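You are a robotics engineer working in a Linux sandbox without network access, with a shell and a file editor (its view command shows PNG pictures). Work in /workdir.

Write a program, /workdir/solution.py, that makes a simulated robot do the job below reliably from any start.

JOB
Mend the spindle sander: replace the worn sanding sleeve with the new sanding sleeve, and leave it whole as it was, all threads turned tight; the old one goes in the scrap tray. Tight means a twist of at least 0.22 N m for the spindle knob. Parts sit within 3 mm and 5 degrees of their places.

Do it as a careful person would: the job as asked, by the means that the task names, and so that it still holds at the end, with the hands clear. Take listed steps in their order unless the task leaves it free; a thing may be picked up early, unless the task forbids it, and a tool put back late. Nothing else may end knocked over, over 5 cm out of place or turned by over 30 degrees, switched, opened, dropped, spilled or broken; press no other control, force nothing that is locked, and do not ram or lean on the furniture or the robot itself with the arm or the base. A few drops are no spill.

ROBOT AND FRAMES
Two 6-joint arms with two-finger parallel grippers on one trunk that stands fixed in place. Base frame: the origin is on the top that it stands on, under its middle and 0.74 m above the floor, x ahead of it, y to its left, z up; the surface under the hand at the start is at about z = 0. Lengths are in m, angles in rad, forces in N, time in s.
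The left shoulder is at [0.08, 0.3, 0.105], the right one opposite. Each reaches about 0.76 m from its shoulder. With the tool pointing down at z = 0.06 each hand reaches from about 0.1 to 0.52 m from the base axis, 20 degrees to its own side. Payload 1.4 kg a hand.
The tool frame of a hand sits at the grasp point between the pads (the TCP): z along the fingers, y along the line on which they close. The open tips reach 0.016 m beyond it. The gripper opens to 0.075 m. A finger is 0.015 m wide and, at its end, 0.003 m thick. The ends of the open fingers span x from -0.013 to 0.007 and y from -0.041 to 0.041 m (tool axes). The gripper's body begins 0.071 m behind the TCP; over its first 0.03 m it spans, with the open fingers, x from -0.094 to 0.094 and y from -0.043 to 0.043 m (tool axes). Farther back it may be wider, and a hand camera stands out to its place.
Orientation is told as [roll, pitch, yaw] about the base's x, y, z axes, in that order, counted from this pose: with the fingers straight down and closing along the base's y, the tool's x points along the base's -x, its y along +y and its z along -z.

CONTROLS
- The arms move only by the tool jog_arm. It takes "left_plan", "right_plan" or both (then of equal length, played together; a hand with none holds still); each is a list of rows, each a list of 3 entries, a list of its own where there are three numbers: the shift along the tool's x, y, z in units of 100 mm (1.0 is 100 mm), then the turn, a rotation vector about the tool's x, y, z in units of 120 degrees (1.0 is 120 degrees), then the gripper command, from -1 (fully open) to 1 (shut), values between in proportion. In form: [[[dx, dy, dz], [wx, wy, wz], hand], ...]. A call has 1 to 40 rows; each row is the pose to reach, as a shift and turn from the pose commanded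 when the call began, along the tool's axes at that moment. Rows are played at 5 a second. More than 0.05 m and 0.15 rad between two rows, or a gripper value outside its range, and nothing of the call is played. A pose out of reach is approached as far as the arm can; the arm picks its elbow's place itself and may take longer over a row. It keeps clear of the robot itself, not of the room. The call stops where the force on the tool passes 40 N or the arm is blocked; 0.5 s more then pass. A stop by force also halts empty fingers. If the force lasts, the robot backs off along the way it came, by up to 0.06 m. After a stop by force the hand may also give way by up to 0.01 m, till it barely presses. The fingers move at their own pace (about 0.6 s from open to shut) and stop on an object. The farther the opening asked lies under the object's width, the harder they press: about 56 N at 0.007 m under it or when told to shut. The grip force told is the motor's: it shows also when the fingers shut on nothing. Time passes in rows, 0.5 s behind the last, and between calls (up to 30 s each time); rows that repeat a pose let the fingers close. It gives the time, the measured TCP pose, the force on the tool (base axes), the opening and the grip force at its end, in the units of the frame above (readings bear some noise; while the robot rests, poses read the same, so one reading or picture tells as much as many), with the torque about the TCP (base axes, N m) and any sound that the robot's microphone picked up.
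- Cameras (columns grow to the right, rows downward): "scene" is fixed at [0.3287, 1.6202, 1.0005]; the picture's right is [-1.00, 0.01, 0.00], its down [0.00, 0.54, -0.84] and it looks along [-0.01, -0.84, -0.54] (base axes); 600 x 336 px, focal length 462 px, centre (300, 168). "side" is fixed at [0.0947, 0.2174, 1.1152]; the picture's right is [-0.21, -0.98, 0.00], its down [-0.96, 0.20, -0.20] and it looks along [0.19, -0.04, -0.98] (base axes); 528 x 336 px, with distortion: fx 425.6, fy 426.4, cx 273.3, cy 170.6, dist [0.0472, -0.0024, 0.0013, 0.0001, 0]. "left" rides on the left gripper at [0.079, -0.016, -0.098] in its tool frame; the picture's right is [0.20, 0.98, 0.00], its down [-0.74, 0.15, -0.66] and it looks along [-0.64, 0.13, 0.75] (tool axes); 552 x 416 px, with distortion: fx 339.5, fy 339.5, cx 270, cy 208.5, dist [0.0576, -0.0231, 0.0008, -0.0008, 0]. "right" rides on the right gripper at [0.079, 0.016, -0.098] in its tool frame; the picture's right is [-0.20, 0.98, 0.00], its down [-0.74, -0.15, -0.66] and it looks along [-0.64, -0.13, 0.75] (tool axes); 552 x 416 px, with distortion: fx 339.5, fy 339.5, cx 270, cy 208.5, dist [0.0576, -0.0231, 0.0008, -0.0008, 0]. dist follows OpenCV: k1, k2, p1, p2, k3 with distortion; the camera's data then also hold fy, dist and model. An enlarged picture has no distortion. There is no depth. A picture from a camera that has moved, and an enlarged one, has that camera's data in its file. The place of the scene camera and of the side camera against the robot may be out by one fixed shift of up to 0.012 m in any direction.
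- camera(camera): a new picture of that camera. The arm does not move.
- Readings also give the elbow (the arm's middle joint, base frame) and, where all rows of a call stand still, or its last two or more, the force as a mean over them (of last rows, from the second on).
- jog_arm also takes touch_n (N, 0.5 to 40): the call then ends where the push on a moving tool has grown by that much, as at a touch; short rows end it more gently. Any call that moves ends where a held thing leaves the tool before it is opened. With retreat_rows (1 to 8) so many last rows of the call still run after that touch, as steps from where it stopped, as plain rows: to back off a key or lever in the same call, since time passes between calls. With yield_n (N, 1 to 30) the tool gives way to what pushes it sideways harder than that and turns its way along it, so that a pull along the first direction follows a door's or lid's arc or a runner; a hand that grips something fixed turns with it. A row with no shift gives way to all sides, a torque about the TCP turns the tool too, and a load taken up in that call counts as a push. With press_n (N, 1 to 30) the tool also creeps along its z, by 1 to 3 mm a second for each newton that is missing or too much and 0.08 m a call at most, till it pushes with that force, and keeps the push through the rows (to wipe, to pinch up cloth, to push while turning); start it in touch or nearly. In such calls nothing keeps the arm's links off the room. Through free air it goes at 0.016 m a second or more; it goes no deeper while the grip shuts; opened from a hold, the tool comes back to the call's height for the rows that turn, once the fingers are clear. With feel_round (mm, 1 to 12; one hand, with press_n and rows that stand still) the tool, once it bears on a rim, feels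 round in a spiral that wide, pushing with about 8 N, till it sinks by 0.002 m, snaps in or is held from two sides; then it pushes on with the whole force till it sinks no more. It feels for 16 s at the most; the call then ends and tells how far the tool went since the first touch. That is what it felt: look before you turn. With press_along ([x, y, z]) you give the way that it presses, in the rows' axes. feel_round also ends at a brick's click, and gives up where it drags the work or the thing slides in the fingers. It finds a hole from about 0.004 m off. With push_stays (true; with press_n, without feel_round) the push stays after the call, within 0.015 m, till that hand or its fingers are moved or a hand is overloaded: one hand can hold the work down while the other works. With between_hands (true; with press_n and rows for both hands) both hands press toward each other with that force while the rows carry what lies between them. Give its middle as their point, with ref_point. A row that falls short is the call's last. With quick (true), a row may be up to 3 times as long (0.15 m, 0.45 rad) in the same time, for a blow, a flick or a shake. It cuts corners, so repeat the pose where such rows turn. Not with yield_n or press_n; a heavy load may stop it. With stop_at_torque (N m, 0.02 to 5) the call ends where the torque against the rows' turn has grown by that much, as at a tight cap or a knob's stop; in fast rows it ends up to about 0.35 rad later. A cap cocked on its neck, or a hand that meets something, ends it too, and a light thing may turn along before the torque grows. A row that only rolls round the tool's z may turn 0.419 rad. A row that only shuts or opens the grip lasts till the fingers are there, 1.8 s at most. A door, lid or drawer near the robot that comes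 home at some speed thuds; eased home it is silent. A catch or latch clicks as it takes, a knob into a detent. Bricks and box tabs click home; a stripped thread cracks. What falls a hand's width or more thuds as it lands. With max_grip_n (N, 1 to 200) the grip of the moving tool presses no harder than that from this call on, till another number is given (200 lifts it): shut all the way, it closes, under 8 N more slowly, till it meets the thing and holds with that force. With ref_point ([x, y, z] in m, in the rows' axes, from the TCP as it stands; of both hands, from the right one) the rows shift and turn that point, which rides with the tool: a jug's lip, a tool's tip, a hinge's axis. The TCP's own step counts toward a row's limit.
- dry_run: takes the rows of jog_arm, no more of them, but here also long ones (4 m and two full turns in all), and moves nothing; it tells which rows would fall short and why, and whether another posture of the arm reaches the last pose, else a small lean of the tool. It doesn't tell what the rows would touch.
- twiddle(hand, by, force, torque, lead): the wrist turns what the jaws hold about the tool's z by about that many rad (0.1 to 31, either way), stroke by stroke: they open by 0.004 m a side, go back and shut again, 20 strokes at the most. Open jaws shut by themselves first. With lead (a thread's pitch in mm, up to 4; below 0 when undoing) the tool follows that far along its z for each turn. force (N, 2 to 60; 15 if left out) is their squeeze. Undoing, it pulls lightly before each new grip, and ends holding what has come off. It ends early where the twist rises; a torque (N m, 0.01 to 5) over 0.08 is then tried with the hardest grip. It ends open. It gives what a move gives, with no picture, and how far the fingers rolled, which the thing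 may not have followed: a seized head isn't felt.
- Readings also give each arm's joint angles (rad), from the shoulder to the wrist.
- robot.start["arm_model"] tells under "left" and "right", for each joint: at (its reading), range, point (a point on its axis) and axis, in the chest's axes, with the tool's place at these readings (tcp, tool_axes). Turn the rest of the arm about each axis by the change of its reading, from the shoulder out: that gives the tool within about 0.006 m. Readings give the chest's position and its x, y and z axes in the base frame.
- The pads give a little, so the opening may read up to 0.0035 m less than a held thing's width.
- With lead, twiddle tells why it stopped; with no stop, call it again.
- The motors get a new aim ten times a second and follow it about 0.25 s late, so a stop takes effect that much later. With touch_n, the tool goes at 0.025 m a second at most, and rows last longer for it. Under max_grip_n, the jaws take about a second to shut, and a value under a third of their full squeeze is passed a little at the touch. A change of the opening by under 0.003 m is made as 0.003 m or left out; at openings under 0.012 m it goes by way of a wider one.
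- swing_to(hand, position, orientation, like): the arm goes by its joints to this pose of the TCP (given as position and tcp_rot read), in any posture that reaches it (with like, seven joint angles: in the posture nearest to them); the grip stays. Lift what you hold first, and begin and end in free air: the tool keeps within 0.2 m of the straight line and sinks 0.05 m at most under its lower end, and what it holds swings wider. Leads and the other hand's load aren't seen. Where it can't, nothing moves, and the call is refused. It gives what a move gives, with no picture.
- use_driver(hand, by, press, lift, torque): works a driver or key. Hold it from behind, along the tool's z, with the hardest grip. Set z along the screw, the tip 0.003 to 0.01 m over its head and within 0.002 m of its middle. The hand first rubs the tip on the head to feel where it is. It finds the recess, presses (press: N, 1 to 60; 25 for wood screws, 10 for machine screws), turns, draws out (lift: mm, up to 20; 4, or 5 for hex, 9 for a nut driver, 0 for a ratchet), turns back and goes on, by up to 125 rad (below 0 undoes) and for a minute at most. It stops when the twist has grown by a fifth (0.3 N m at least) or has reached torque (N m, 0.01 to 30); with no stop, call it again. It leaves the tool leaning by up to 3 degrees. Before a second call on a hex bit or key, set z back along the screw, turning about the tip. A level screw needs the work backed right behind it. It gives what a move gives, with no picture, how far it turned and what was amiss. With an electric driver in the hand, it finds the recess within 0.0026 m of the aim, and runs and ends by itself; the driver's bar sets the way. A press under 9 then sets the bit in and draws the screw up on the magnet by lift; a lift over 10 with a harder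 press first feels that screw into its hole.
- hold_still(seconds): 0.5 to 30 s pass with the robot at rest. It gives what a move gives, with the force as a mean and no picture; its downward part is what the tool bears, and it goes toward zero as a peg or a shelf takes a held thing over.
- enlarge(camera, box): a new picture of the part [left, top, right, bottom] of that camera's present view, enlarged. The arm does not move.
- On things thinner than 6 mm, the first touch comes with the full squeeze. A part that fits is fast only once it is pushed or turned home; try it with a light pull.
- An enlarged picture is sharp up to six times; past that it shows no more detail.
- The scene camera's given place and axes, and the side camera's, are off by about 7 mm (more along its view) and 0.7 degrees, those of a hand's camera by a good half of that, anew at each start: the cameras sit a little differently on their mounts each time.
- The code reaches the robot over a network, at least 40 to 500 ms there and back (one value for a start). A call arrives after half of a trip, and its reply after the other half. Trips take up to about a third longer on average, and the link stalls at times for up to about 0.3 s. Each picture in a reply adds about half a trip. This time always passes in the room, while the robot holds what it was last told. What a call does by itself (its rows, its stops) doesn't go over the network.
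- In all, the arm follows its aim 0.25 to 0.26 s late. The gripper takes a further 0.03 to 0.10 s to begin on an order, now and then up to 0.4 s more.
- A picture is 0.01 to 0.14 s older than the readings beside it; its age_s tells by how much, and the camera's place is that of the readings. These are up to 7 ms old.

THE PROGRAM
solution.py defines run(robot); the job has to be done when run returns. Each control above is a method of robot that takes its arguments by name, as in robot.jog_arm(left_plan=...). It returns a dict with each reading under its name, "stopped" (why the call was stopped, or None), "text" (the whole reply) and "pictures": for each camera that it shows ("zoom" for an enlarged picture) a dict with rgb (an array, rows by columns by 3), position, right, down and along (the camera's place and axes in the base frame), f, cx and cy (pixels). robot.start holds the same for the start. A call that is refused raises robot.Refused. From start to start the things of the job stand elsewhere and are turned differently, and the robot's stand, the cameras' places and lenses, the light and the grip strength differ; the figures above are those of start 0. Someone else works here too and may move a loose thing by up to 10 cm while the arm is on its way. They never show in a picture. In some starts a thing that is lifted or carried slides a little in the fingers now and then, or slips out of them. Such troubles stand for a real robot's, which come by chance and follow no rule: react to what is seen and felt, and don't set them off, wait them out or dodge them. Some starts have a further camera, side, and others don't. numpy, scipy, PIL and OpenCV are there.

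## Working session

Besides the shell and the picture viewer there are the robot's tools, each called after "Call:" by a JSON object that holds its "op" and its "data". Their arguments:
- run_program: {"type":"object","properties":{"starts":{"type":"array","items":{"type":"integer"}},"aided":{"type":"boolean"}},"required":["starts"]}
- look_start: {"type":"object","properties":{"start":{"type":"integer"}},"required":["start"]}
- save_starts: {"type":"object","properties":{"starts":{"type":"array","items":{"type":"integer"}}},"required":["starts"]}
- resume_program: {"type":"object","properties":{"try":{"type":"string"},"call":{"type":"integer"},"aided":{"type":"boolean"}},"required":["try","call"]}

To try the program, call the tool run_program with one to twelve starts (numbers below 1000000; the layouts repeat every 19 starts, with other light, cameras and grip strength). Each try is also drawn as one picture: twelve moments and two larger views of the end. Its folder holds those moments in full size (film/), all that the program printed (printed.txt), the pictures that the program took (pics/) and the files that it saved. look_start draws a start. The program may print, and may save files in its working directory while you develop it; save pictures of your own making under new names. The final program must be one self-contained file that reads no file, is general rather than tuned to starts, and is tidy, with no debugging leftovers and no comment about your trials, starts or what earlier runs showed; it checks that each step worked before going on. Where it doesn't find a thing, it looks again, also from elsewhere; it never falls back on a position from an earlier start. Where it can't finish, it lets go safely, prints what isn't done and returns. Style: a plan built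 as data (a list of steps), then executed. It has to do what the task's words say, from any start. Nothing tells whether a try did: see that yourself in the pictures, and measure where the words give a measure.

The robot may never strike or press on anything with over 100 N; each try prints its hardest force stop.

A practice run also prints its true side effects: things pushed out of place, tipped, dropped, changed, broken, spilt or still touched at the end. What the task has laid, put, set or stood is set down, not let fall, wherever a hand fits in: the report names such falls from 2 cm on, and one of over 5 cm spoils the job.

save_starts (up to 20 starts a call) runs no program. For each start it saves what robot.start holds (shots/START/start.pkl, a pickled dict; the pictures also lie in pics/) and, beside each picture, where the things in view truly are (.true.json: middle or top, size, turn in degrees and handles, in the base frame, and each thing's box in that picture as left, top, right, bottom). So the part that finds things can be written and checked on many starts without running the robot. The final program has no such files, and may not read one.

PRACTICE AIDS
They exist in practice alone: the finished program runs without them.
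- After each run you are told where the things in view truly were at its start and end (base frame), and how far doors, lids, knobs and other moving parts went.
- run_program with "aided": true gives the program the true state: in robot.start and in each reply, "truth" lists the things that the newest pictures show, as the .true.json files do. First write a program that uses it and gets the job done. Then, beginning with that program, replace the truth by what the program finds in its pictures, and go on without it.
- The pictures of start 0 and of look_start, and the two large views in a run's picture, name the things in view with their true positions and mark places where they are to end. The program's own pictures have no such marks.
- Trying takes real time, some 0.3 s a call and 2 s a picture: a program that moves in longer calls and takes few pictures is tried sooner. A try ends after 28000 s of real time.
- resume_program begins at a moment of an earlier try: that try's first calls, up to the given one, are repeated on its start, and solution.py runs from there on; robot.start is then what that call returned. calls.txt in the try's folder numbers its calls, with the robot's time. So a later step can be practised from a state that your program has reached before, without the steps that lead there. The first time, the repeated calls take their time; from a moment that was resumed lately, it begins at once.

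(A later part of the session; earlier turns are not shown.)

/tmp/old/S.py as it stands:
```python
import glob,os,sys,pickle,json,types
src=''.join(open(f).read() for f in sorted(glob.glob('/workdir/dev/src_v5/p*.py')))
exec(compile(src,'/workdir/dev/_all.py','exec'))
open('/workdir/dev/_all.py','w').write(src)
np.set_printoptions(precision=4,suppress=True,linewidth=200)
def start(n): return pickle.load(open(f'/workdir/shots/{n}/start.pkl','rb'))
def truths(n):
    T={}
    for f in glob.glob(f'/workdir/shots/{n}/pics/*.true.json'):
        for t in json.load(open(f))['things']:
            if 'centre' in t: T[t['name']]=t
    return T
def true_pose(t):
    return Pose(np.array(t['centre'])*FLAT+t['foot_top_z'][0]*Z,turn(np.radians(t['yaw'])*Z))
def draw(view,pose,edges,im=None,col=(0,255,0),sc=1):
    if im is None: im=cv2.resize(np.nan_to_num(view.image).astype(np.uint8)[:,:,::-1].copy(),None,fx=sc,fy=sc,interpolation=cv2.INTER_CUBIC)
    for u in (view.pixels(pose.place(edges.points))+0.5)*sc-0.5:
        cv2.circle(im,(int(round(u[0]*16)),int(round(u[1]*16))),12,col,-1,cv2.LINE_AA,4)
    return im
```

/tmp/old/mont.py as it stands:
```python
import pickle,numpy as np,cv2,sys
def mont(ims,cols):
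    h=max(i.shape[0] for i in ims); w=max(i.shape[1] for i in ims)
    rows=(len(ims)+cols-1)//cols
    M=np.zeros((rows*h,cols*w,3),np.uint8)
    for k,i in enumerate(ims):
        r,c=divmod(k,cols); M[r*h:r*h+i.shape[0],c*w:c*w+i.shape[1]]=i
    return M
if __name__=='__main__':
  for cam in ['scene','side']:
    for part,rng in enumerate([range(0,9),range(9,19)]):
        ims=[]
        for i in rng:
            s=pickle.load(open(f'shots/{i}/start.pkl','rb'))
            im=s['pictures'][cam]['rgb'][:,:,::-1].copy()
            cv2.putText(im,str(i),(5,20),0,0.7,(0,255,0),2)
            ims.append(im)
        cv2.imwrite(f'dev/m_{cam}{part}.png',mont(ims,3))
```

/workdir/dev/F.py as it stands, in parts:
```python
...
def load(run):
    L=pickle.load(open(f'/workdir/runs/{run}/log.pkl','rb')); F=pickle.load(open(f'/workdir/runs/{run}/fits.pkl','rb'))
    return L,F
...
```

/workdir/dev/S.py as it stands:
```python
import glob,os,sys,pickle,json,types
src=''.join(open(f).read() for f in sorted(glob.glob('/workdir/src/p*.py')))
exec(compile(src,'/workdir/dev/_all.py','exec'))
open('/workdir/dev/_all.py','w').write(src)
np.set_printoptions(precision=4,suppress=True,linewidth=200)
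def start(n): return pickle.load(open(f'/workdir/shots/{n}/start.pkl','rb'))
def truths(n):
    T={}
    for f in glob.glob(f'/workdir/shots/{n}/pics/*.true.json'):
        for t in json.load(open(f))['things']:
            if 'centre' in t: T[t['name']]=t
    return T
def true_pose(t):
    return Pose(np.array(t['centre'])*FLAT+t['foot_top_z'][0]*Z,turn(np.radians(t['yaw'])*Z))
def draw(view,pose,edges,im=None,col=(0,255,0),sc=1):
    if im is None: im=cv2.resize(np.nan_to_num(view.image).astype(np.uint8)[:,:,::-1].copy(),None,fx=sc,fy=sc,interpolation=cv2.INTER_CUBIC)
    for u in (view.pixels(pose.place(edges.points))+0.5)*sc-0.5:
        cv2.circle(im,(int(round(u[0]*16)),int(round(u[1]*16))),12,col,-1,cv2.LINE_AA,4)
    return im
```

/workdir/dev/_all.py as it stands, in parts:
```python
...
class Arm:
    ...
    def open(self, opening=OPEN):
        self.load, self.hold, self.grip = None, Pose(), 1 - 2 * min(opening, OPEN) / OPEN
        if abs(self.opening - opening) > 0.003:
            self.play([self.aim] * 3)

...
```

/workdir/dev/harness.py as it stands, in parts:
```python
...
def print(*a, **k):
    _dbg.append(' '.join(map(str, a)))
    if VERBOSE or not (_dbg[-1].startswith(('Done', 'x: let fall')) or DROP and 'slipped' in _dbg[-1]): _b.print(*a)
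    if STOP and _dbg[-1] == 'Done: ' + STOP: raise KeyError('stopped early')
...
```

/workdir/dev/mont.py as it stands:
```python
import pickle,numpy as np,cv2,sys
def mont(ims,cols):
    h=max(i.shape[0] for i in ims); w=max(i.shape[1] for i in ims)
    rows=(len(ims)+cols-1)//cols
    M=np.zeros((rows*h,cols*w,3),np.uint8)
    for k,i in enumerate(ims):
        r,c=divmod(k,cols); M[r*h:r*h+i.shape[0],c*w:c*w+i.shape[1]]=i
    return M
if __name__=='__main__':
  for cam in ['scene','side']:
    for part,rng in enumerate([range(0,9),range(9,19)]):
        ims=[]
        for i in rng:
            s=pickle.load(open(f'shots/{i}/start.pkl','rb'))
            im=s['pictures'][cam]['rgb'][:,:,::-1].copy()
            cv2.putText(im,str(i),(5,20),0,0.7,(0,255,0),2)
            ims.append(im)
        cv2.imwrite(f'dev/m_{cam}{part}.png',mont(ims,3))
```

```bash
cd /workdir; cat dev/pm.py dev/pics.py; export OPENBLAS_NUM_THREADS=1; cd dev; python pm.py 048_start104 166 182; sed -n '/DROP/,$p' ../runs/048_start102/debug.txt | grep -v "sight \|lower\|settled\|spindle knob share 0.00" | cut -c1-200 | head -150
```

```text
import sys,cv2,glob,os,numpy as np
from mont import mont
run,lo,hi=sys.argv[1],int(sys.argv[2]),int(sys.argv[3]); ims=[]
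for f in sorted(glob.glob(f'/workdir/runs/{run}/pics/*.png')):
    n=int(os.path.basename(f).split('_')[0])
    if lo<=n<=hi:
        im=cv2.resize(cv2.imread(f),(414,312)); im=(255*(im/255)**0.75).astype(np.uint8); cv2.putText(im,os.path.basename(f),(3,14),0,0.5,(0,255,255),1); ims.append(im)
cv2.imwrite('/workdir/dev/v.png',mont(ims,4))
from D import *
run=sys.argv[1]; L=pickle.load(open(f'/workdir/runs/{run}/log.pkl','rb')); ims=[]
for n in eval(sys.argv[2]):
    if L[n][0]=='camera': ims.append(label(cv2.resize(list(L[n][2]['pictures'].values())[0]['rgb'][:,:,::-1].copy(),(552,416)),f'{n}'))
cv2.imwrite('v.png',mont(ims,min(3,len(ims))))
      DROP kno< 5
lay the knob aside: the knob slipped out of the fingers
   [159] search knob share 0.82 n 35 at [236.8 291.7  41.6] tilt 0.1 err [0.1 0.2 0.3] yaw 147.0 truetilt 180 z [0.014, 0.042]
Done: lay the knob aside
   [164] plan washer left grip [0. 0. 6.] tilt 0 from [270.1 182.3  59. ] roll 0.04 to [300.9 283.   14. ] roll 0.13
   [168] spindle washer share 0.82 n 66 at [269.7 182.3  58.9] tilt 0.0 err [-0.4 -0.  -0. ] yaw -90.0 truetilt 0 z [0.059, 0.063]
   [175] spindle washer share 0.87 n 73 at [269.9 182.2  58.6] tilt 0.0 err [-0.3 -0.1 -0.3] yaw -90.0 truetilt 0 z [0.059, 0.063]
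   [177] closed left on washer 0.0456
   [181] hold [-0.5  0.   5.6] washer share 0.86 n 63 at [301.3 283.1  94.3] tilt 0.3 err [-0.6  0.1 -0.6] yaw -62.0 truetilt 0 z [0.095, 0.099]
Done: lay the washer aside
   [195] plan worn sleeve left grip [ 0.  0. 34.] tilt 0 from [270.1 182.3   8. ] roll 0.04 to [383.2 414.3   4. ] roll -0.02
   [200] spindle worn sleeve share 0.88 n 117 at [270.2 182.1   7.7] tilt 0.2 err [ 0.  -0.2  0. ] yaw -90.0 truetilt 0 z [0.008, 0.059]
   [209] spindle worn sleeve share 0.88 n 124 at [270.2 182.1   7.9] tilt 0.2 err [-0.1 -0.1  0.2] yaw -90.0 truetilt 0 z [0.008, 0.059]
   [211] closed left on worn sleeve 0.0425
   [218] hold [-0.2  0.1 32.4] worn sleeve share 0.73 n 69 at [381.9 416.8  84.8] tilt 0.1 err [-0.1  1.  -0.9] yaw -46.0 truetilt 0 z [0.086, 0.137]
Done: put the worn sleeve in the scrap tray
   [235] plan new sleeve left grip [ 0.  0. 34.] tilt 23 from [ 256.9 -118.9   -0.8] roll -0.05 to [270.1 182.3   8. ] roll 0.01
   [250] closed left on new sleeve 0.0425
      SOUND 253 heard: thud
      DROP new> 5
put the new sleeve on the drum: the new sleeve slipped out of the fingers
   [260] search new sleeve share 0.90 n 120 at [295.4 -21.4  -0.8] tilt 0.1 err [ 0.6 -0.2 -0.5] yaw -138.0 truetilt 0 z [0.0, 0.051]
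   [266] plan new sleeve left grip [ 0.  0. 34.] tilt 0 from [294.9 -20.7  -1.2] roll -1.30 to [270.1 182.3   8. ] roll 0.01
   [281] closed left on new sleeve 0.0413
   [286] hold [-0.3 -0.  30.6] new sleeve share 0.70 n 56 at [269.2 181.8 106.4] tilt 0.4 err [ 0.2 -0.5 -0.3] yaw -54.0 truetilt 0 z [0.107, 0.158]
   [308] spindle new sleeve share 0.94 n 128 at [270.1 182.9   7.7] tilt 0.2 err [-0.1 -0.4 -0. ] yaw -54.0 truetilt 0 z [0.008, 0.059]
Done: put the new sleeve on the drum
   [310] plan washer left grip [ 0.  0. 13.] tilt 0 from [300.4 283.7  13.4] roll -0.01 to [270.1 182.3  59. ] roll 0.01
   [324] closed left on washer 0.0449
   [329] hold [-0.  -0.  15.8] washer share 0.87 n 62 at [270.  182.5 119.1] tilt 0.2 err [-0.2  0.2 -0.8] yaw -68.0 truetilt 0 z [0.119, 0.124]
   [346] spindle washer share 0.81 n 64 at [270.2 181.8  58.6] tilt 0.1 err [ 0.   0.5 -0.3] yaw -69.0 truetilt 0 z [0.059, 0.063]
Done: put the washer back
   [348] plan knob: none
   [351] plan knob: none
   [354] plan knob left grip [-0.   0.  14.5] tilt 180 from [236.4 292.4  43.7] roll 0.35 to [300.9 283.   40.5] roll 0.39
   [358] search knob share 0.68 n 51 at [236.2 291.4  42.9] tilt 0.2 err [-0.5 -0.2  1.6] yaw 147.0 truetilt 180 z [0.014, 0.042]
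   [372] closed left on knob 0.0308
      DROP kno> 1
put the knob back: the knob slipped out of the fingers
   [381] search knob share 0.91 n 58 at [231.4 290.3  43.5] tilt 0.2 err [-0.3 -0.2  2.2] yaw 147.0 truetilt 180 z [0.014, 0.042]
   [386] plan knob: none
   [389] plan knob: none
   [392] plan knob left grip [-0.   0.  14.5] tilt 180 from [231.2 291.7  44.5] roll 0.36 to [300.9 283.   40.5] roll 0.39
   [406] closed left on knob 0.0312
   [410] hold [ -1.2  -0.2 -13.3] knob share 0.75 n 31 at [297.5 284.  112.6] tilt 0.3 err [-1.4  0.   1.3] yaw 148.0 truetilt 180 z [0.084, 0.112]
   [426] plan knob: none
   [430] plan knob: none
   [433] plan knob left grip [-0.   0.  14.5] tilt 180 from [301.3 283.8  43.1] roll 0.39 to [239.4  81.6  40.5] roll 0.35
   [446] closed left on knob 0.0308
   [450] hold [ -1.   -0.2 -13. ] knob share 0.78 n 31 at [239.5  83.  112.9] tilt 0.3 err [-0.8 -0.5  0.6] yaw 104.0 truetilt 180 z [0.084, 0.113]
   [466] plan knob: none
   [472] plan knob: none
   [475] plan knob left grip [-0.   0.  14.5] tilt 180 from [238.4  81.8  43.8] roll 0.35 to [300.9 283.   40.5] roll 0.39
   [488] closed left on knob 0.0308
   [492] hold [ 1.2  0.1 -8.6] knob share 0.60 n 27 at [299.2 282.5 106.7] tilt 0.3 err [1.2 0.5 5.5] yaw 145.0 truetilt 154 z [0.063, 0.113]
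   [505] plan knob: none
   [509] plan knob: none
   [512] plan knob left grip [-0.   0.  14.5] tilt 180 from [296.4 281.5  43.4] roll 0.40 to [239.4  81.6  40.5] roll 0.36
   [525] closed left on knob 0.0308
   [529] hold [  0.2  -0.3 -13.2] knob share 0.79 n 31 at [239.4  81.7 112.6] tilt 0.8 err [-0.9  0.1  1.4] yaw 104.0 truetilt 179 z [0.084, 0.112]
   [545] plan knob: none
   [551] plan knob: none
   [554] plan knob left grip [-0.   0.  14.5] tilt 180 from [239.2  81.8  43.8] roll 0.36 to [300.9 283.   40.5] roll 0.39
   [567] closed left on knob 0.0308
   [571] hold [ -0.2  -0.3 -12.9] knob share 0.79 n 30 at [300.1 282.  110.9] tilt 0.6 err [0.3 0.2 0.7] yaw 149.0 truetilt 180 z [0.082, 0.111]
   [587] plan knob: none
   [591] plan knob: none
   [594] plan knob left grip [-0.   0.  14.5] tilt 180 from [300.1 283.2  43.5] roll 0.40 to [239.4  81.6  40.5] roll 0.36
   [607] closed left on knob 0.0308
   [611] hold [  0.4  -0.3 -13.1] knob share 0.79 n 31 at [238.3  81.7 112.9] tilt 1.1 err [-0.8  0.1  1.6] yaw 103.0 truetilt 179 z [0.084, 0.112]
put the knob back: no arm can bring the knob to its place
   [635] plan knob: none
   [640] plan knob: none
   [643] plan knob left grip [-0.   0.  14.5] tilt 180 from [238.5  83.   43.5] roll -1.22 to [300.9 283.   40.5] roll 0.39
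   [657] closed left on knob 0.0308
   [661] hold [  0.2  -0.3 -13.2] knob share 0.78 n 31 at [299.6 281.6 111.5] tilt 0.5 err [-0.4 -0.4  1.2] yaw -122.0 truetilt 179 z [0.083, 0.112]
   [677] plan knob: none
   [681] plan knob: none
   [684] plan knob left grip [-0.   0.  14.5] tilt 180 from [300.2 283.5  43.3] roll -1.19 to [239.4  81.6  40.5] roll 0.35
   [697] closed left on knob 0.0308
   [701] hold [  0.1  -0.2 -13. ] knob share 0.79 n 31 at [238.2  83.4 111.4] tilt 0.6 err [-1.1 -0.   1.1] yaw -77.0 truetilt 180 z [0.083, 0.111]
   [717] plan knob: none
   [723] plan knob: none
   [726] plan knob left grip [-0.   0.  14.5] tilt 180 from [238.9  81.9  43.3] roll -1.22 to [300.9 283.   40.5] roll 0.39
   [739] closed left on knob 0.0308
   [743] hold [  0.8  -0.3 -13.3] knob share 0.79 n 31 at [300.1 281.9 111.6] tilt 0.5 err [-0.8 -1.   0.4] yaw 58.0 truetilt 180 z [0.083, 0.112]
   [759] plan knob: none
   [763] plan knob: none
   [766] plan knob left grip [-0.   0.  14.5] tilt 180 from [299.8 283.8  42.9] roll -1.20 to [239.4  81.6  40.5] roll 0.35
   [779] closed left on knob 0.0308
   [783] hold [  0.2  -0.2 -13.2] knob share 0.81 n 31 at [238.9  82.6 112.3] tilt 0.5 err [-0.4  0.   1. ] yaw 103.0 truetilt 180 z [0.084, 0.112]
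   [799] plan knob: none
   [805] plan knob: none
   [808] plan knob left grip [-0.   0.  14.5] tilt 180 from [238.3  81.5  43.5] roll -1.22 to [300.9 283.   40.5] roll 0.39
   [821] closed left on knob 0.0308
   [825] hold [  0.1  -0.3 -13.2] knob share 0.80 n 30 at [300.2 282.9 111.3] tilt 0.7 err [ 0.4 -1.   1. ] yaw -123.0 truetilt 180 z [0.083, 0.112]
   [841] plan knob: none
   [845] plan knob: none
   [848] plan knob left grip [-0.   0.  14.5] tilt 180 from [300.3 284.1  43.2] roll -1.19 to [239.4  81.6  40.5] roll 0.35
   [861] closed left on knob 0.0308
   [865] hold [  0.1  -0.2 -13.2] knob share 0.79 n 30 at [239.5  82.4 112.1] tilt 0.7 err [-0.8 -0.2  0.8] yaw -77.0 truetilt 180 z [0.084, 0.112]
put the knob back: no arm can bring the knob to its place
   [888] plan knob: none
   [894] plan knob: none
   [897] plan knob left grip [-0.   0.  14.5] tilt 180 from [238.8  83.   43.6] roll 0.35 to [300.9 283.   40.5] roll 0.39
   [911] closed left on knob 0.0308
   [915] hold [  0.   -0.3 -13.4] knob share 0.79 n 30 at [300.7 282.6 111.2] tilt 0.4 err [-0.2 -0.3  0.9] yaw -31.0 truetilt 180 z [0.083, 0.111]
   [931] plan knob: none
   [935] plan knob: none
   [938] plan knob left grip [-0.   0.  14.5] tilt 180 from [300.7 283.1  43.2] roll 0.40 to [239.4  81.6  40.5] roll 0.35
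   [951] closed left on knob 0.0308
   [955] hold [  0.2  -0.3 -13.2] knob share 0.79 n 31 at [238.6  82.3 111.5] tilt 0.6 err [-0.6 -0.2  1.2] yaw -76.0 truetilt 179 z [0.083, 0.111]
   [970] plan knob: none
   [977] plan knob: none
   [980] plan knob left grip [-0.   0.  14.5] tilt 180 from [239.2  81.8  43.8] roll 0.35 to [300.9 283.   40.5] roll 0.39
   [993] closed left on knob 0.0308
   [997] hold [ -0.4  -0.3 -13.2] knob share 0.76 n 30 at [300.1 283.3 111.8] tilt 0.4 err [-0.7 -0.7  1.5] yaw -31.0 truetilt 180 z [0.083, 0.112]
   [1013] plan knob: none
   [1017] plan knob: none
   [1020] plan knob left grip [-0.   0.  14.5] tilt 180 from [301.3 283.7  43.3] roll 0.39 to [239.4  81.6  40.5] roll 0.35
   [1033] closed left on knob 0.0308
   [1037] hold [  0.2  -0.3 -13.2] knob share 0.81 n 31 at [238.5  83.5 112.7] tilt 0.9 err [-0.6 -0.1  1.4] yaw -77.0 truetilt 179 z [0.084, 0.112]
   [1052] plan knob: none
   [1059] plan knob: none
   [1062] plan knob left grip [-0.   0.  14.5] tilt 180 from [239.3  81.5  43.4] roll 0.35 to [300.9 283.   40.5] roll 0.39
   [1075] closed left on knob 0.0308
   [1079] hold [ -0.7  -0.1 -13.1] knob share 0.77 n 30 at [300.6 283.6 111.6] tilt 0.0 err [-0.3 -0.4  1.4] yaw -31.0 truetilt 179 z [0.083, 0.112]
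   [1094] plan knob: none
   [1098] plan knob: none
   [1101] plan knob left grip [-0.   0.  14.5] tilt 180 from [300.4 283.2  43.4] roll 0.39 to [239.4  81.6  40.5] roll 0.35
   [1114] closed left on knob 0.0308
   [1118] hold [ -0.7  -0.3 -13.1] knob share 0.78 n 30 at [237.9  82.9 111.9] tilt 0.5 err [-0.4  0.3  1.6] yaw -76.0 truetilt 180 z [0.083, 0.112]
put the knob back: no arm can bring the knob to its place
   [1141] plan knob: none
   [1147] plan knob: none
   [1150] plan knob left grip [-0.   0.  14.5] tilt 180 from [238.8  82.   43.3] roll 0.34 to [300.9 283.   40.5] roll 0.39
   [1164] closed left on knob 0.0308
   [1168] hold [  0.9  -0.4 -13.6] knob share 0.83 n 31 at [301.  282.3 110.8] tilt 1.6 err [-0.6  0.5  1.6] yaw -31.0 truetilt 180 z [0.082, 0.11]
   [1183] plan knob: none
   [1187] plan knob: none
   [1190] plan knob left grip [-0.   0.  14.5] tilt 180 from [300.8 282.8  43.6] roll 0.40 to [239.4  81.6  40.5] roll 0.35
   [1203] closed left on knob 0.0308
   [1207] hold [  2.8  -0.3 -11. ] knob share 0.83 n 30 at [236.8  83.2 109.1] tilt 7.8 err [-0.9 -0.2  2. ] yaw -77.0 truetilt 172 z [0.077, 0.112]
   [1222] plan knob: none
   [1228] plan knob: none
   [1231] plan knob left grip [-0.   0.  14.5] tilt 180 from [239.9  81.1  43.7] roll 0.34 to [300.9 283.   40.5] roll 0.39
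   [1245] closed left on knob 0.0308
   [1249] hold [ -0.   -0.3 -13.2] knob share 0.79 n 31 at [301.  282.8 111.1] tilt 0.2 err [ 0.1 -0.2  0.9] yaw -31.0 truetilt 179 z [0.082, 0.111]
   [1264] plan knob: none
   [1268] plan knob: none
```

```bash
cd /workdir; sed -n '/DROP/,$p' runs/048_start107/debug.txt | grep -v "sight \|lower\|settled" | cut -c1-200 | head -90
```

```text
      DROP kno< 10
lay the knob aside: the knob slipped out of the fingers
   [166] spindle knob share 0.00 n 11 at [ 287.6 -197.1   65.6] tilt 0.0 err [199.4 228.   64.9] yaw 70.0 truetilt 180 z [0.0, 0.028]
   [166] search knob share 0.00 n 10 at [ 275.9 -232.    13.8] tilt 0.0 err [187.7 193.2  13. ] yaw 70.0 truetilt 180 z [0.0, 0.028]
   [169] spindle knob share 0.00 n 10 at [ 287.5 -198.3   62.5] tilt 0.0 err [199.3 226.9  61.7] yaw 70.0 truetilt 180 z [0.0, 0.028]
   [169] search knob share 0.40 n 22 at [ 270.6 -201.5   12.9] tilt 0.1 err [182.4 223.6  12.2] yaw 70.0 truetilt 180 z [0.0, 0.028]
   [172] spindle knob share 0.00 n 16 at [ 286.6 -197.2   65.9] tilt 0.0 err [198.4 227.9  65.1] yaw 70.0 truetilt 180 z [0.0, 0.028]
   [172] search knob share 0.45 n 13 at [ 273.6 -183.1   16.3] tilt 0.0 err [185.4 242.   15.5] yaw 70.0 truetilt 180 z [0.0, 0.028]
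   [175] spindle knob share 0.00 n 21 at [ 289.1 -197.9   62.5] tilt 0.0 err [200.9 227.2  61.8] yaw 70.0 truetilt 180 z [0.0, 0.028]
   [175] search knob share 0.00 n 15 at [ 306.8 -350.5    0.1] tilt 0.0 err [218.6  74.7  -0.6] yaw 70.0 truetilt 180 z [0.0, 0.028]
   [178] spindle knob share 0.00 n 8 at [ 289.4 -198.    71.3] tilt 0.0 err [201.2 227.1  70.5] yaw 70.0 truetilt 180 z [0.0, 0.028]
   [178] search knob share 0.00 n 10 at [ 437.5 -306.8    0.5] tilt 0.0 err [349.3 118.3  -0.3] yaw 70.0 truetilt 180 z [0.0, 0.028]
   [181] spindle knob share 0.00 n 20 at [ 288.1 -195.9   66. ] tilt 0.0 err [199.9 229.2  65.3] yaw 70.0 truetilt 180 z [0.0, 0.028]
   [181] search knob share 0.52 n 21 at [ 268.5 -199.5   16.1] tilt 0.0 err [180.3 225.7  15.3] yaw 70.0 truetilt 180 z [0.0, 0.028]
   [184] spindle knob share 0.00 n 22 at [ 287.5 -198.5   63.3] tilt 0.0 err [199.4 226.7  62.6] yaw 70.0 truetilt 180 z [0.0, 0.028]
   [184] search knob share 0.40 n 11 at [ 271.5 -203.5   12.7] tilt 0.0 err [183.3 221.6  11.9] yaw 70.0 truetilt 180 z [0.0, 0.028]
   [187] spindle knob share 0.00 n 21 at [ 286.7 -196.3   59.8] tilt 0.0 err [198.5 228.9  59. ] yaw 70.0 truetilt 180 z [0.0, 0.028]
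   [187] search knob share 0.00 n 16 at [ 280.7 -155.1   14.4] tilt 0.0 err [192.5 270.1  13.6] yaw 70.0 truetilt 180 z [0.0, 0.028]
   [190] spindle knob share 0.00 n 24 at [ 289.2 -196.7   72.5] tilt 0.0 err [201.  228.4  71.8] yaw 70.0 truetilt 180 z [0.0, 0.028]
   [190] search knob share 0.28 n 29 at [ 256.7 -173.4   22.8] tilt 64.6 err [159.5 259.7  14.5] yaw 70.0 truetilt 180 z [0.0, 0.028]
   [194] spindle knob share 0.00 n 13 at [ 289.1 -195.7   63.9] tilt 0.0 err [200.9 229.4  63.1] yaw 70.0 truetilt 180 z [0.0, 0.028]
   [194] search knob share 0.00 n 13 at [ 192.7 -145.3   14.2] tilt 0.1 err [104.6 279.9  13.4] yaw 70.0 truetilt 180 z [0.0, 0.028]
   [197] search knob share 0.69 n 28 at [ 299.2 -520.7    1.1] tilt 0.0 err [211.  -95.6   0.3] yaw 70.0 truetilt 180 z [0.0, 0.028]
   [197] search knob share 0.63 n 17 at [ 307.2 -405.4    0. ] tilt 0.1 err [219.1  19.7  -0.7] yaw 70.0 truetilt 180 z [0.0, 0.028]
   [200] search knob share 0.00 n 10 at [ 328.6 -548.9    0.8] tilt 0.0 err [ 240.4 -123.8    0. ] yaw 70.0 truetilt 180 z [0.0, 0.028]
   [203] search knob share 0.00 n 17 at [ 366.1 -378.1   -0.2] tilt 0.1 err [277.9  47.1  -1. ] yaw 70.0 truetilt 180 z [0.0, 0.028]
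   [206] search knob share 0.00 n 6 at [ 267.2 -562.1    1.7] tilt 0.0 err [ 179. -137.    1.] yaw 70.0 truetilt 180 z [0.0, 0.028]
   [209] search knob share 0.00 n 22 at [ 375.5 -439.2    1. ] tilt 0.1 err [287.3 -14.1   0.3] yaw 70.0 truetilt 180 z [0.0, 0.028]
   [213] search knob share 0.00 n 19 at [ 413.8 -104.8   -0.1] tilt 0.1 err [325.6 320.3  -0.9] yaw 70.0 truetilt 180 z [0.0, 0.028]
   [216] search knob share 0.00 n 27 at [315.3 134.3  -0.3] tilt 0.0 err [227.1 559.4  -1. ] yaw 70.0 truetilt 180 z [0.0, 0.028]
   [219] search knob share 0.00 n 20 at [531.3 316.1   0.7] tilt 0.0 err [443.2 741.2  -0.1] yaw 70.0 truetilt 180 z [0.0, 0.028]
   [222] search knob share 0.00 n 1 at [339.1 299.2   0.2] tilt 0.0 err [250.9 724.3  -0.5] yaw 70.0 truetilt 180 z [0.0, 0.028]
   [225] search knob share 0.33 n 17 at [485.4 304.1  -0. ] tilt 0.0 err [397.2 729.3  -0.8] yaw 70.0 truetilt 180 z [0.0, 0.028]
   [228] search knob share 0.00 n 18 at [154.3 447.9  -0.2] tilt 0.1 err [ 66.1 873.1  -0.9] yaw 70.0 truetilt 180 z [0.0, 0.028]
   [232] spindle knob share 0.00 n 16 at [ 287.9 -198.1   65.5] tilt 0.0 err [199.7 227.1  64.7] yaw 70.0 truetilt 180 z [0.0, 0.028]
   [232] search knob share 0.00 n 15 at [ 272.  -191.1   13.3] tilt 0.1 err [183.8 234.   12.6] yaw 70.0 truetilt 180 z [0.0, 0.028]
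   [235] spindle knob share 0.00 n 24 at [ 287.6 -197.6   61.8] tilt 0.0 err [199.4 227.5  61.1] yaw 70.0 truetilt 180 z [0.0, 0.028]
   [235] search knob share 0.55 n 12 at [ 159.1 -151.6   41.9] tilt 0.1 err [ 70.9 273.5  14.7] yaw 70.0 truetilt 180 z [0.0, 0.028]
   [238] search knob share 0.00 n 13 at [ 168.4 -188.8   -0.5] tilt 0.0 err [ 80.2 236.3  -1.2] yaw 70.0 truetilt 180 z [0.0, 0.028]
   [241] search knob share 0.00 n 19 at [ 191.4 -135.    13.6] tilt 0.1 err [103.2 290.2  12.9] yaw 70.0 truetilt 180 z [0.0, 0.028]
   [244] search knob share 0.00 n 18 at [ 197.8 -177.8   13.7] tilt 0.1 err [109.6 247.4  13. ] yaw 70.0 truetilt 180 z [0.0, 0.028]
   [247] spindle knob share 0.00 n 7 at [ 286.6 -196.8   69.2] tilt 0.0 err [198.4 228.4  68.5] yaw 70.0 truetilt 180 z [0.0, 0.028]
   [247] search knob share 0.35 n 28 at [ 333.1 -219.    32.5] tilt 89.6 err [254.3 215.5  18.6] yaw 70.0 truetilt 180 z [0.0, 0.028]
   [250] spindle knob share 0.00 n 18 at [ 287.8 -196.7   66.8] tilt 0.0 err [199.6 228.4  66. ] yaw 70.0 truetilt 180 z [0.0, 0.028]
   [250] search knob share 0.00 n 8 at [ 216.9 -146.9   12.9] tilt 0.1 err [128.7 278.3  12.2] yaw 70.0 truetilt 180 z [0.0, 0.028]
   [253] search knob share 0.32 n 20 at [ 194.5 -570.4   15.9] tilt 89.0 err [ 104.8 -158.4    1.7] yaw 70.0 truetilt 180 z [0.0, 0.028]
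   [256] search knob share 0.00 n 25 at [ 110.4 -535.1    0.2] tilt 0.0 err [  22.2 -109.9   -0.6] yaw 70.0 truetilt 180 z [0.0, 0.028]
lay the knob aside: the knob is nowhere to be seen
   [260] spindle knob share 0.00 n 18 at [ 289.1 -196.7   65.3] tilt 0.0 err [201.  228.4  64.6] yaw 70.0 truetilt 180 z [0.0, 0.028]
   [260] search knob share 0.00 n 20 at [ 277.6 -183.8   13.9] tilt 0.1 err [189.4 241.4  13.2] yaw 70.0 truetilt 180 z [0.0, 0.028]
   [263] spindle knob share 0.00 n 4 at [ 287.6 -198.    64.2] tilt 0.0 err [199.4 227.1  63.5] yaw 70.0 truetilt 180 z [0.0, 0.028]
   [263] search knob share 0.00 n 18 at [ 264.3 -191.    13.4] tilt 0.1 err [176.2 234.1  12.7] yaw 70.0 truetilt 180 z [0.0, 0.028]
   [266] spindle knob share 0.00 n 22 at [ 287.4 -195.1   64.4] tilt 0.0 err [199.2 230.1  63.6] yaw 70.0 truetilt 180 z [0.0, 0.028]
   [266] search knob share 0.43 n 28 at [ 260.3 -207.6   28.7] tilt 89.6 err [185.3 219.3  14.8] yaw 70.0 truetilt 180 z [0.0, 0.028]
   [269] spindle knob share 0.00 n 19 at [ 287.4 -195.6   65.4] tilt 0.0 err [199.2 229.6  64.7] yaw 70.0 truetilt 180 z [0.0, 0.028]
   [269] search knob share 0.00 n 16 at [ 274.4 -206.8   14.9] tilt 0.1 err [186.3 218.3  14.1] yaw 70.0 truetilt 180 z [0.0, 0.028]
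   [272] spindle knob share 0.00 n 8 at [ 287.9 -196.1   74.1] tilt 0.0 err [199.7 229.   73.3] yaw 70.0 truetilt 180 z [0.0, 0.028]
   [272] search knob share 0.00 n 12 at [ 240.8 -165.9   13.1] tilt 0.0 err [152.6 259.2  12.3] yaw 70.0 truetilt 180 z [0.0, 0.028]
   [275] spindle knob share 0.00 n 19 at [ 287.3 -197.5   74.4] tilt 0.0 err [199.1 227.7  73.6] yaw 70.0 truetilt 180 z [0.0, 0.028]
   [275] search knob share 0.00 n 32 at [198.2 -26.7   1.9] tilt 0.1 err [110.  398.5   1.1] yaw 70.0 truetilt 180 z [0.0, 0.028]
   [279] spindle knob share 0.00 n 21 at [ 287.7 -196.7   72.8] tilt 0.0 err [199.6 228.4  72. ] yaw 70.0 truetilt 180 z [0.0, 0.028]
   [279] search knob share 0.00 n 16 at [ 199.4 -124.4   16.1] tilt 0.1 err [111.2 300.8  15.4] yaw 70.0 truetilt 180 z [0.0, 0.028]
   [282] spindle knob share 0.00 n 0 at [ 287.5 -197.    68. ] tilt 0.0 err [199.3 228.1  67.2] yaw 70.0 truetilt 180 z [0.0, 0.028]
   [282] search knob share 0.40 n 14 at [ 7.1 18.3 14.9] tilt 88.5 err [-91.6 435.4   1.3] yaw 70.0 truetilt 180 z [0.0, 0.028]
   [285] spindle knob share 0.00 n 0 at [ 287.5 -197.    68. ] tilt 0.0 err [199.3 228.1  67.2] yaw 70.0 truetilt 180 z [0.0, 0.028]
   [285] search knob share 0.00 n 17 at [227.7 -66.6  -1.5] tilt 0.0 err [139.5 358.6  -2.3] yaw 70.0 truetilt 180 z [0.0, 0.028]
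   [288] search knob share 0.59 n 28 at [ 301.9 -520.1    0.1] tilt 0.1 err [213.7 -95.   -0.6] yaw 70.0 truetilt 180 z [0.0, 0.028]
   [288] search knob share 0.61 n 31 at [ 279.2 -402.6   -0.1] tilt 0.1 err [191.   22.5  -0.9] yaw 70.0 truetilt 180 z [0.0, 0.028]
   [291] search knob share 0.40 n 20 at [ 141.3 -549.7   24.6] tilt 0.1 err [  53.1 -124.6   -2.7] yaw 70.0 truetilt 180 z [0.0, 0.028]
   [294] search knob share 0.00 n 6 at [ 298.8 -296.    13.8] tilt 0.0 err [210.6 129.1  13. ] yaw 70.0 truetilt 180 z [0.0, 0.028]
   [297] search knob share 0.00 n 20 at [ 366.1 -546.3    0.6] tilt 0.0 err [ 277.9 -121.2   -0.1] yaw 70.0 truetilt 180 z [0.0, 0.028]
   [300] search knob share 0.00 n 19 at [ 249.7 -361.2   -0.2] tilt 0.0 err [161.5  63.9  -1. ] yaw 70.0 truetilt 180 z [0.0, 0.028]
   [304] search knob share 0.00 n 28 at [294.1 131.3   3.4] tilt 0.1 err [205.9 556.4   2.7] yaw 70.0 truetilt 180 z [0.0, 0.028]
   [307] search knob share 0.00 n 20 at [312.5 133.6  -1.2] tilt 0.2 err [224.3 558.7  -1.9] yaw 70.0 truetilt 180 z [0.0, 0.028]
   [310] search knob share 0.00 n 19 at [454.4 223.    0.4] tilt 0.0 err [366.2 648.1  -0.4] yaw 70.0 truetilt 180 z [0.0, 0.028]
   [313] search knob share 0.00 n 16 at [335.3 260.5   0.4] tilt 0.1 err [247.1 685.6  -0.4] yaw 70.0 truetilt 180 z [0.0, 0.028]
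   [316] search knob share 0.00 n 19 at [460.4 387.1  -0.8] tilt 0.1 err [372.2 812.3  -1.6] yaw 70.0 truetilt 180 z [0.0, 0.028]
   [319] search knob share 0.00 n 13 at [228.  402.5   0. ] tilt 0.1 err [139.8 827.6  -0.7] yaw 70.0 truetilt 180 z [0.0, 0.028]
   [323] spindle knob share 0.00 n 12 at [ 288.5 -198.9   65.4] tilt 0.0 err [200.3 226.2  64.6] yaw 70.0 truetilt 180 z [0.0, 0.028]
   [323] search knob share 0.43 n 19 at [ 270.3 -192.7   13.2] tilt 0.1 err [182.1 232.4  12.4] yaw 70.0 truetilt 180 z [0.0, 0.028]
   [326] spindle knob share 0.00 n 21 at [ 287.6 -196.8   63.9] tilt 0.0 err [199.4 228.3  63.1] yaw 70.0 truetilt 180 z [0.0, 0.028]
   [326] search knob share 0.56 n 16 at [ 152.1 -153.6   16.3] tilt 0.0 err [ 63.9 271.5  15.5] yaw 70.0 truetilt 180 z [0.0, 0.028]
   [329] search knob share 0.00 n 16 at [ 179.  -159.1   14.5] tilt 0.1 err [ 90.8 266.   13.8] yaw 70.0 truetilt 180 z [0.0, 0.028]
   [332] search knob share 0.00 n 24 at [ 191.7 -134.    14.1] tilt 0.1 err [103.5 291.2  13.4] yaw 70.0 truetilt 180 z [0.0, 0.028]
   [335] search knob share 0.00 n 6 at [ 199.  -166.8   14.6] tilt 0.1 err [110.8 258.3  13.8] yaw 70.0 truetilt 180 z [0.0, 0.028]
   [338] spindle knob share 0.00 n 23 at [ 289.2 -195.4   67.9] tilt 0.1 err [201.  229.8  67.1] yaw 70.0 truetilt 180 z [0.0, 0.028]
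   [338] search knob share 0.00 n 21 at [ 325.1 -206.7   15.7] tilt 0.0 err [236.9 218.5  14.9] yaw 70.0 truetilt 180 z [0.0, 0.028]
   [341] spindle knob share 0.00 n 15 at [ 286.7 -196.3   67.7] tilt 0.0 err [198.5 228.9  67. ] yaw 70.0 truetilt 180 z [0.0, 0.028]
   [341] search knob share 0.00 n 17 at [ 197.1 -173.8   13.4] tilt 0.2 err [108.9 251.3  12.6] yaw 70.0 truetilt 180 z [0.0, 0.028]
   [344] search knob share 0.00 n 21 at [ 283.1 -445.3   -0.7] tilt 0.1 err [194.9 -20.1  -1.5] yaw 70.0 truetilt 180 z [0.0, 0.028]
```

```bash
cd /workdir; cat dev/D.py; ls /tmp/old; diff <(cat dev/src_v4/p*.py) <(cat src/p*.py)
```

```text
from S import *
from mont import mont
NAMES={'new':'new sanding sleeve','worn':'worn sanding sleeve','washer':'spindle washer','knob':'spindle knob'}
class R0:
    Refused=RuntimeError; start=start(1)
JOB=Job(R0)
def samples(pat='*'):
    for f in sorted(glob.glob(f'/workdir/dev/data/{pat}.pkl')):
        for d in pickle.load(open(f,'rb')): yield d
def view_of(d):
    v=View.__new__(View); v.image=d['image'].astype(np.float32); v.pose=Pose(*d['cam']); v.focal=d['focal']; v.centre=d['centre']; v.distortion=d['dist']; v.size=np.array(v.image.shape[1::-1])
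    v.maps={}; v.light=np.log(np.nanmedian(v.image[::4,::4,1])+8)
    return v
def job_of(d):
    JOB.sander.pose=Pose(*d['sander']); JOB.tray.pose=d['tray'] and Pose(*d['tray']); return JOB
def middle_of(d,key):
    t=d['truth'].get(NAMES[key]); return None if not t else Pose(*d['W']).place(np.array(t['centre']))
def crop_at(v,p,half=0.05,size=225,gamma=0.7,edges=None):
    c=v.pixels(p); h=half*v.focal[0]/norm(p-v.pose.p); sc=size/2/h; M=np.array([[sc,0,size/2-sc*c[0]],[0,sc,size/2-sc*c[1]]])
    im=cv2.warpAffine((255*(np.nan_to_num(v.image)/255)**gamma).astype(np.uint8)[:,:,::-1].copy(),M,(size,size),flags=cv2.INTER_CUBIC)
    if edges is not None:
        for q in v.pixels(edges)@M[:,:2].T+M[:,2]: cv2.circle(im,(int(q[0]*16),int(q[1]*16)),14,(0,255,0),-1,cv2.LINE_AA,4)
    return im
def label(im,t): cv2.putText(im,t,(3,12),0,0.42,(0,255,255),1); return im
D.py
S.py
mont.py
t_lean.py
t_plan.py
209a210
>         self.maps.clear()
442,443c443,444
<     def search(self, view, middle, half, level):
<         """The best fit anywhere in a square; level gives the height of the support at a place, or NaN."""
---
>     def search(self, view, middle, half, level=lambda places: 0, possible=lambda places: True):
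>         """The best fit at any possible place in a square; level gives the height of the support there."""
447,449c448,451
<         places = places[np.all(abs(view.pixels(places) - view.size / 2) < view.size * 0.6, axis=1)]
<         return best_fit(self.refine(view, pose) for i, rests in enumerate(self.rests())
<                         for pose in islice(self.candidates(view, rests, places, step), 4 if i else 8))
---
>         places = places[possible(places) & np.all(abs(view.pixels(places) - view.size / 2) < view.size * 0.6, axis=1)]
>         fits = [self.refine(view, pose) for i, rests in enumerate(self.rests())
>                 for pose in islice(self.candidates(view, rests, places, step), 4 if i else 8)]
>         return best_fit(fit for fit in fits if possible(fit.pose.p))
495a498,501
>     def __init__(self, *traits):
>         super().__init__(*traits)
>         self.grips = [self.grip(*hold) for hold in self.holds]
> 
507,508c513,514
<     def lying(self):
<         """How it can lie other than upright."""
---
>     def lying(self, spots):
>         """How it can lie on these spots other than upright."""
510c516,521
<         return [pose + -(self.middle(pose) * FLAT + self.span(pose)[0] * Z) for pose in poses]
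---
>         poses = [pose + -(self.middle(pose) * FLAT + self.span(pose)[0] * Z) for pose in poses]
>         return [spot @ pose for pose in poses for spot in spots]
> 
>     def settled(self, pose):
>         """How it comes to lie when it is let go in a pose."""
>         return pose
514c525
<         return [standing] + [swept(rest, 2 * pi) for rest in self.lying() if self.upset]
---
>         return [standing] + [swept(rest, 2 * pi) for rest in self.lying([Pose()]) if self.upset]
559c570
<              *product([0.002], (-0.4, -0.7, 0.7, -1.0, 1.0), [0.013])]
---
>              *product([0.002], (0.4, 0.7), [0.013], [pi]), *product([0.002], (1.0, 1.3, pi / 2), [0.009], [pi])]
570a582,584
>     def settled(self, pose):
>         return Pose(self.middle(pose)).at_height(self.span(pose)[0])
> 
574a589,597
>     def fit(self, view, pose, spread):
>         """A fit that rests on few edges counts less, as a sleeve's rim is nearly of its size."""
>         fit = super().fit(view, pose, spread)
>         return fit._replace(share=fit.share * min(fit.count / 45, 1))
> 
>     def tinted(self, view, fit):
>         """On its edge it mirrors what is round it, so that a good outline has to do."""
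>         return fit if abs(fit.pose.R[2, 2]) < 0.6 and fit.share > 0.77 else super().tinted(view, fit)
> 
601c624
< # The outline of an open finger, and the corners of the palm and of the hand camera, in the tool frame.
---
> # In the tool frame: the outline of an open finger, the corners of the palm and of the camera, and the body's front.
605a629
> BODY = grid((0.094, 0.043, 0), 0.0134) - 0.071 * Z
624c648
<     """Points on the hand camera and round the inner and outer faces of the fingers."""
---
>     """Points on the gripper's body and camera, and round the inner and outer faces of the fingers."""
628c652
<     return np.r_[CAMERA, finger, finger * [1, -1, 1]]
---
>     return np.r_[BODY, CAMERA, finger, finger * [1, -1, 1]]
899a924
>         self.blocked = []   # places where setting down has failed
909c934
<         return self.nearest_arm(self.spindle)
---
>         return self.arms_from(self.spindle)[0]
911,912c936,937
<     def nearest_arm(self, place):
<         return min(self.arms, key=lambda arm: apart(arm.foot, place))
---
>     def arms_from(self, place):
>         return sorted(self.arms, key=lambda arm: apart(arm.foot, place))
944c969,972
<         """Spots on the plate that no other part is on, the handiest for that arm first."""
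---
>         """Spots on the plate that no other part is on, the handiest for that arm first, and blocked ones last."""
>         def cost(spot):
>             return abs(apart(spot, arm.foot) - HANDY) + sum(apart(spot, at) < 0.02 for at in self.blocked)
> 
947c975
<         return [Pose(spot) for spot in sorted(spots, key=lambda spot: abs(apart(spot, arm.foot) - HANDY))]
---
>         return [Pose(spot) for spot in sorted(spots, key=cost)]
968c996
<         shares = [np.maximum(z - places[..., 2:], 0) / (eye - places)[..., 2:] for z in (0, 0.035, DRUM_TOP, ROD_TOP)]
---
>         shares = [np.maximum(z - places[..., 2:], 0) / (eye - places)[..., 2:] for z in np.linspace(0, ROD_TOP, 16)]
972,975c1000,1001
<         def level(places):
<             """Leaves out places under the arms or beyond their reach, and those that the spindle hides."""
<             heights = self.level(places)
<             hidden = self.sight_gap(view.pose.p, places + heights[:, None] * Z) < 0.015
---
>         def possible(places):
>             """Neither hidden by the spindle, nor under the arms or beyond their reach."""
977c1003
<             return np.where(hidden | (reach < 0.075) | (reach > 0.6), np.nan, heights)
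---
>             return (self.sight_gap(view.pose.p, places) > 0.015) & (0.075 < reach) & (reach < 0.6)
979c1005,1010
<         return thing.search(view, middle, half, level if thing in self.parts else lambda places: 0)
---
>         for other in self.parts:
>             if other is not thing and other.pose and not self.on_spindle(other.pose.p):
>                 view.blank(other.pose.place(other.body.points))
>         if thing in self.parts:
>             return thing.search(view, middle, half, self.level, possible)
>         return thing.search(view, middle, half)
1000,1001c1031,1035
<     def viewpoints(self, arm, place, radius):
<         """Ever new poses from which the hand camera sees a thing this big ahead of the fingers, the best first."""
---
>     def viewpoints(self, arm, thing, place):
>         """Poses from which the hand camera sees a thing ahead of the fingers, each from a new side, the best first."""
>         def side(pose):
>             return unit((pose @ arm.mount).p - place)
> 
1004c1038
<             return norm([x / 2, y + 0.42 * z - 0.8 * radius]) / max(z, 0.01) + z
---
>             return norm([x / 2, y + 0.42 * z - 0.8 * thing.radius]) / max(z, 0.01) + z - 0.4 * abs(side(pose) @ face)
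1006c1040,1041
<         toward, taken = bearing(place - arm.foot), [arm.pose]
---
>         face = thing.pose.R[:, 2] * FLAT if thing is self.washer else np.zeros(3)
>         toward, taken = bearing(place - arm.foot), [side(arm.pose)]
1011,1013c1046,1047
<             new = all(pose.angle_to(old) > 0.5 or apart(pose.p, old.p) > 0.1 for old in taken)
<             if new and pose.p[0] > 0.1 and arm.reaches(pose):
<                 taken.append(pose)
---
>             if norm(side(pose) - taken, axis=1).min() > 0.3 and pose.p[0] > 0.1 and arm.reaches(pose):
>                 taken.append(side(pose))
1017c1051
<         """Where to look, and how often: where it was, where the fixed cameras see it, and then all over."""
---
>         """Who is to look where, how often: where it was, where the fixed cameras see it, and then all over."""
1019c1053
<             yield thing.pose.p, 5
---
>             yield from zip(self.arms_from(thing.pose.p), [thing.pose.p] * 2, (6, 3))
1023,1024c1057,1059
<         fits = [self.search(thing, view, 0.3 * X, 0.7) for view in views]
<         yield from ((fit.pose.p, 2) for fit in sorted(fits, key=lambda fit: -fit.share) if fit.share > 0.2)
---
>         for fit in sorted((self.search(thing, view, 0.3 * X, 0.7) for view in views), key=lambda fit: -fit.share):
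>             if fit.share > 0.2:
>                 yield self.arms_from(fit.pose.p)[0], fit.pose.p, 2
1028c1063
<                 yield arm.foot + distance * heading(inward * angle), 1
---
>                 yield arm, arm.foot + distance * heading(inward * angle), 1
1030,1032c1065,1066
<     def sights(self, thing, place, half, looks):
<         """Whether the nearer hand sees the thing round a place in one of so many looks."""
<         arm = self.nearest_arm(place)
---
>     def sights(self, arm, thing, place, half, looks):
>         """Whether that hand sees the thing round a place in one of so many looks."""
1034c1068
<         for pose in islice(self.viewpoints(arm, place, thing.radius), looks):
---
>         for pose in islice(self.viewpoints(arm, thing, place), looks):
1042,1043c1076,1077
<         for place, looks in self.hints(thing):
<             if self.sights(thing, place, 0.16, looks) and self.sights(thing, thing.pose.p, 0.05, 3):
---
>         for arm, place, looks in self.hints(thing):
>             if self.sights(arm, thing, place, 0.16, looks) and self.sights(arm, thing, thing.pose.p, 0.05, 3):
1058c1092
<         for arm in sorted(self.arms, key=lambda arm: apart(arm.foot, self.spindle)):
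---
>         for arm in self.arms_from(self.spindle):
1080a1115,1120
>     def has_room(self, part, pose, tool, leeway):
>         """Whether the hand, opened for a part in that pose, is clear of everything; its tips have some leeway."""
>         middle, points = part.middle(pose), hand_points(part.width + GAP)
>         hand, sunk = tool.place(points), max(self.level(middle[None])[0] - part.span(pose)[0], 0)
>         return np.all(hand[:, 2] + sunk + leeway * (points[:, 2] > -0.02) > self.heights(hand, middle) - 0.005)
> 
1082c1122
<         """Of the part's poses at which the arm has room to grip it so and to lift it, the one nearest that roll."""
---
>         """Of the part's poses at which the arm can see it, grip it so and lift it, the one nearest that roll."""
1084c1124
<             tool = pose @ grip
---
>             tool, middle = pose @ grip, part.middle(pose)
1088,1092c1128,1130
<             hand = np.concatenate([at.place(hand_points(part.width + GAP)) for at in (tool, back)])
<             sunk = max(self.level(part.middle(pose)[None])[0] - part.span(pose)[0], 0)
<             if np.any(hand[:, 2] + sunk + leeway < self.heights(hand, part.middle(pose)) - 0.005):
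<                 continue
<             if arm.reaches(lifted(back), back, lifted(tool, part, grip.inverse()), tool):
---
>             if (self.sight_gap((back @ arm.mount).p, middle) > min(0.025, apart(middle, self.spindle) - 0.002)
>                     and all(self.has_room(part, pose, at, leeway) for at in (tool, back))
>                     and arm.reaches(lifted(back), back, lifted(tool, part, grip.inverse()), tool)):
1125,1126c1163
<             for hold in part.holds:
<                 grip = part.grip(*hold)
---
>             for grip in part.grips:
1149a1187
>             part.grips.sort(key=lambda other: other is grip)        # next time, other grips come first
1177a1216
>         self.blocked.append(end.p)
1184c1223,1224
<         part.pose = end
---
>         self.blocked.pop()
>         part.pose = part.settled(end)
1220a1261
>             end = part.pose
1230c1271
<             spots = [spot for spot in self.free_spots(part, self.nearest_arm(places[0].p))
---
>             spots = [spot for spot in self.free_spots(part, self.arms_from(places[0].p)[0])
1234c1275
<             plan = plan or self.plan(part, self.arms, [spot @ rest for rest in part.lying() for spot in spots])
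---
>             plan = plan or self.plan(part, self.arms, part.lying(spots))
1360,1361c1401,1402
<                 origin = [] if self.on_spindle(part.pose.p) else [part.pose]
<                 end = self.destination(arm, self.free_spots(part, arm) + origin)
---
>                 spots, origin = self.free_spots(part, arm), [] if self.on_spindle(part.pose.p) else [part.pose]
>                 end = self.destination(arm, spots + origin + part.lying(spots))
```

View /workdir/dev/v.png

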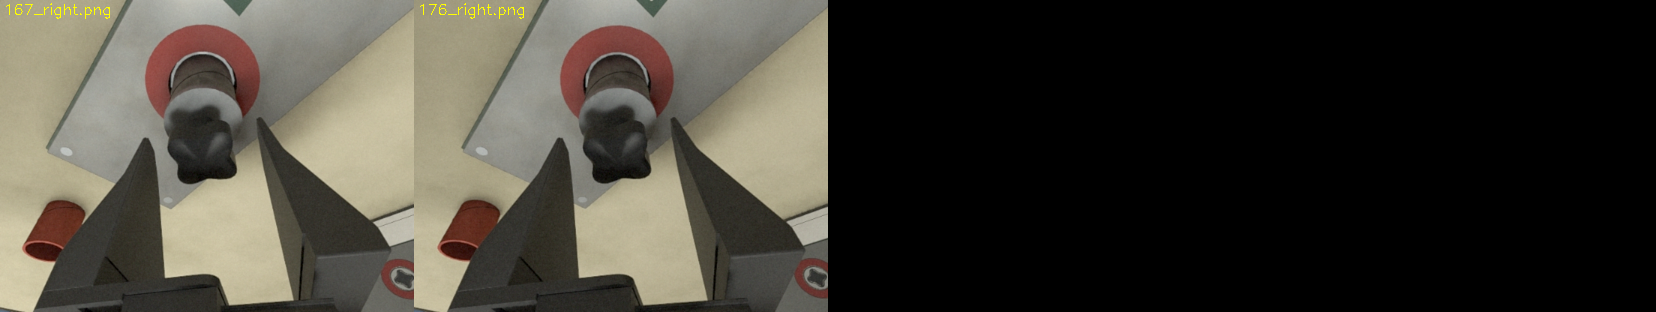

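```bash
cd /workdir/dev; export OPENBLAS_NUM_THREADS=1; cat S.py; python pics.py 048_start104 "range(158,200)"; python - <<'E'
import pickle
L=pickle.load(open('/workdir/runs/048_start104/log.pkl','rb'))
for i in range(174,181):
    n,k,r=L[i]; print(i,n,r.get('right_position'),r.get('right_gripper_width'),r.get('right_wrist_force'),r.get('stopped'))
E
```

```text
import glob,os,sys,pickle,json,types
src=''.join(open(f).read() for f in sorted(glob.glob('/workdir/src/p*.py')))
exec(compile(src,'/workdir/dev/_all.py','exec'))
open('/workdir/dev/_all.py','w').write(src)
np.set_printoptions(precision=4,suppress=True,linewidth=200)
def start(n): return pickle.load(open(f'/workdir/shots/{n}/start.pkl','rb'))
def truths(n):
    T={}
    for f in glob.glob(f'/workdir/shots/{n}/pics/*.true.json'):
        for t in json.load(open(f))['things']:
            if 'centre' in t: T[t['name']]=t
    return T
def true_pose(t):
    return Pose(np.array(t['centre'])*FLAT+t['foot_top_z'][0]*Z,turn(np.radians(t['yaw'])*Z))
def draw(view,pose,edges,im=None,col=(0,255,0),sc=1):
    if im is None: im=cv2.resize(np.nan_to_num(view.image).astype(np.uint8)[:,:,::-1].copy(),None,fx=sc,fy=sc,interpolation=cv2.INTER_CUBIC)
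    for u in (view.pixels(pose.place(edges.points))+0.5)*sc-0.5:
        cv2.circle(im,(int(round(u[0]*16)),int(round(u[1]*16))),12,col,-1,cv2.LINE_AA,4)
    return im
174 jog_arm [0.2917, -0.0649, 0.0423] 0.0559 [0.1, 0.9, 1.1] None
175 camera None None None None
176 jog_arm [0.2895, -0.065, 0.0409] 0.0559 [0.9, 1.5, 1.2] None
177 jog_arm [0.2892, -0.0651, 0.0408] 0.041 [0.3, -0.6, 0.1] None
178 jog_arm [0.2892, -0.065, 0.0408] 0.061 [-0.9, 0.1, 0.3] None
179 jog_arm [0.2883, -0.0668, 0.1216] 0.061 [0.5, -1.9, -1.9] None
180 jog_arm [0.2877, -0.0657, 0.1224] 0.0751 [1.2, 1.1, 0.0] None
```

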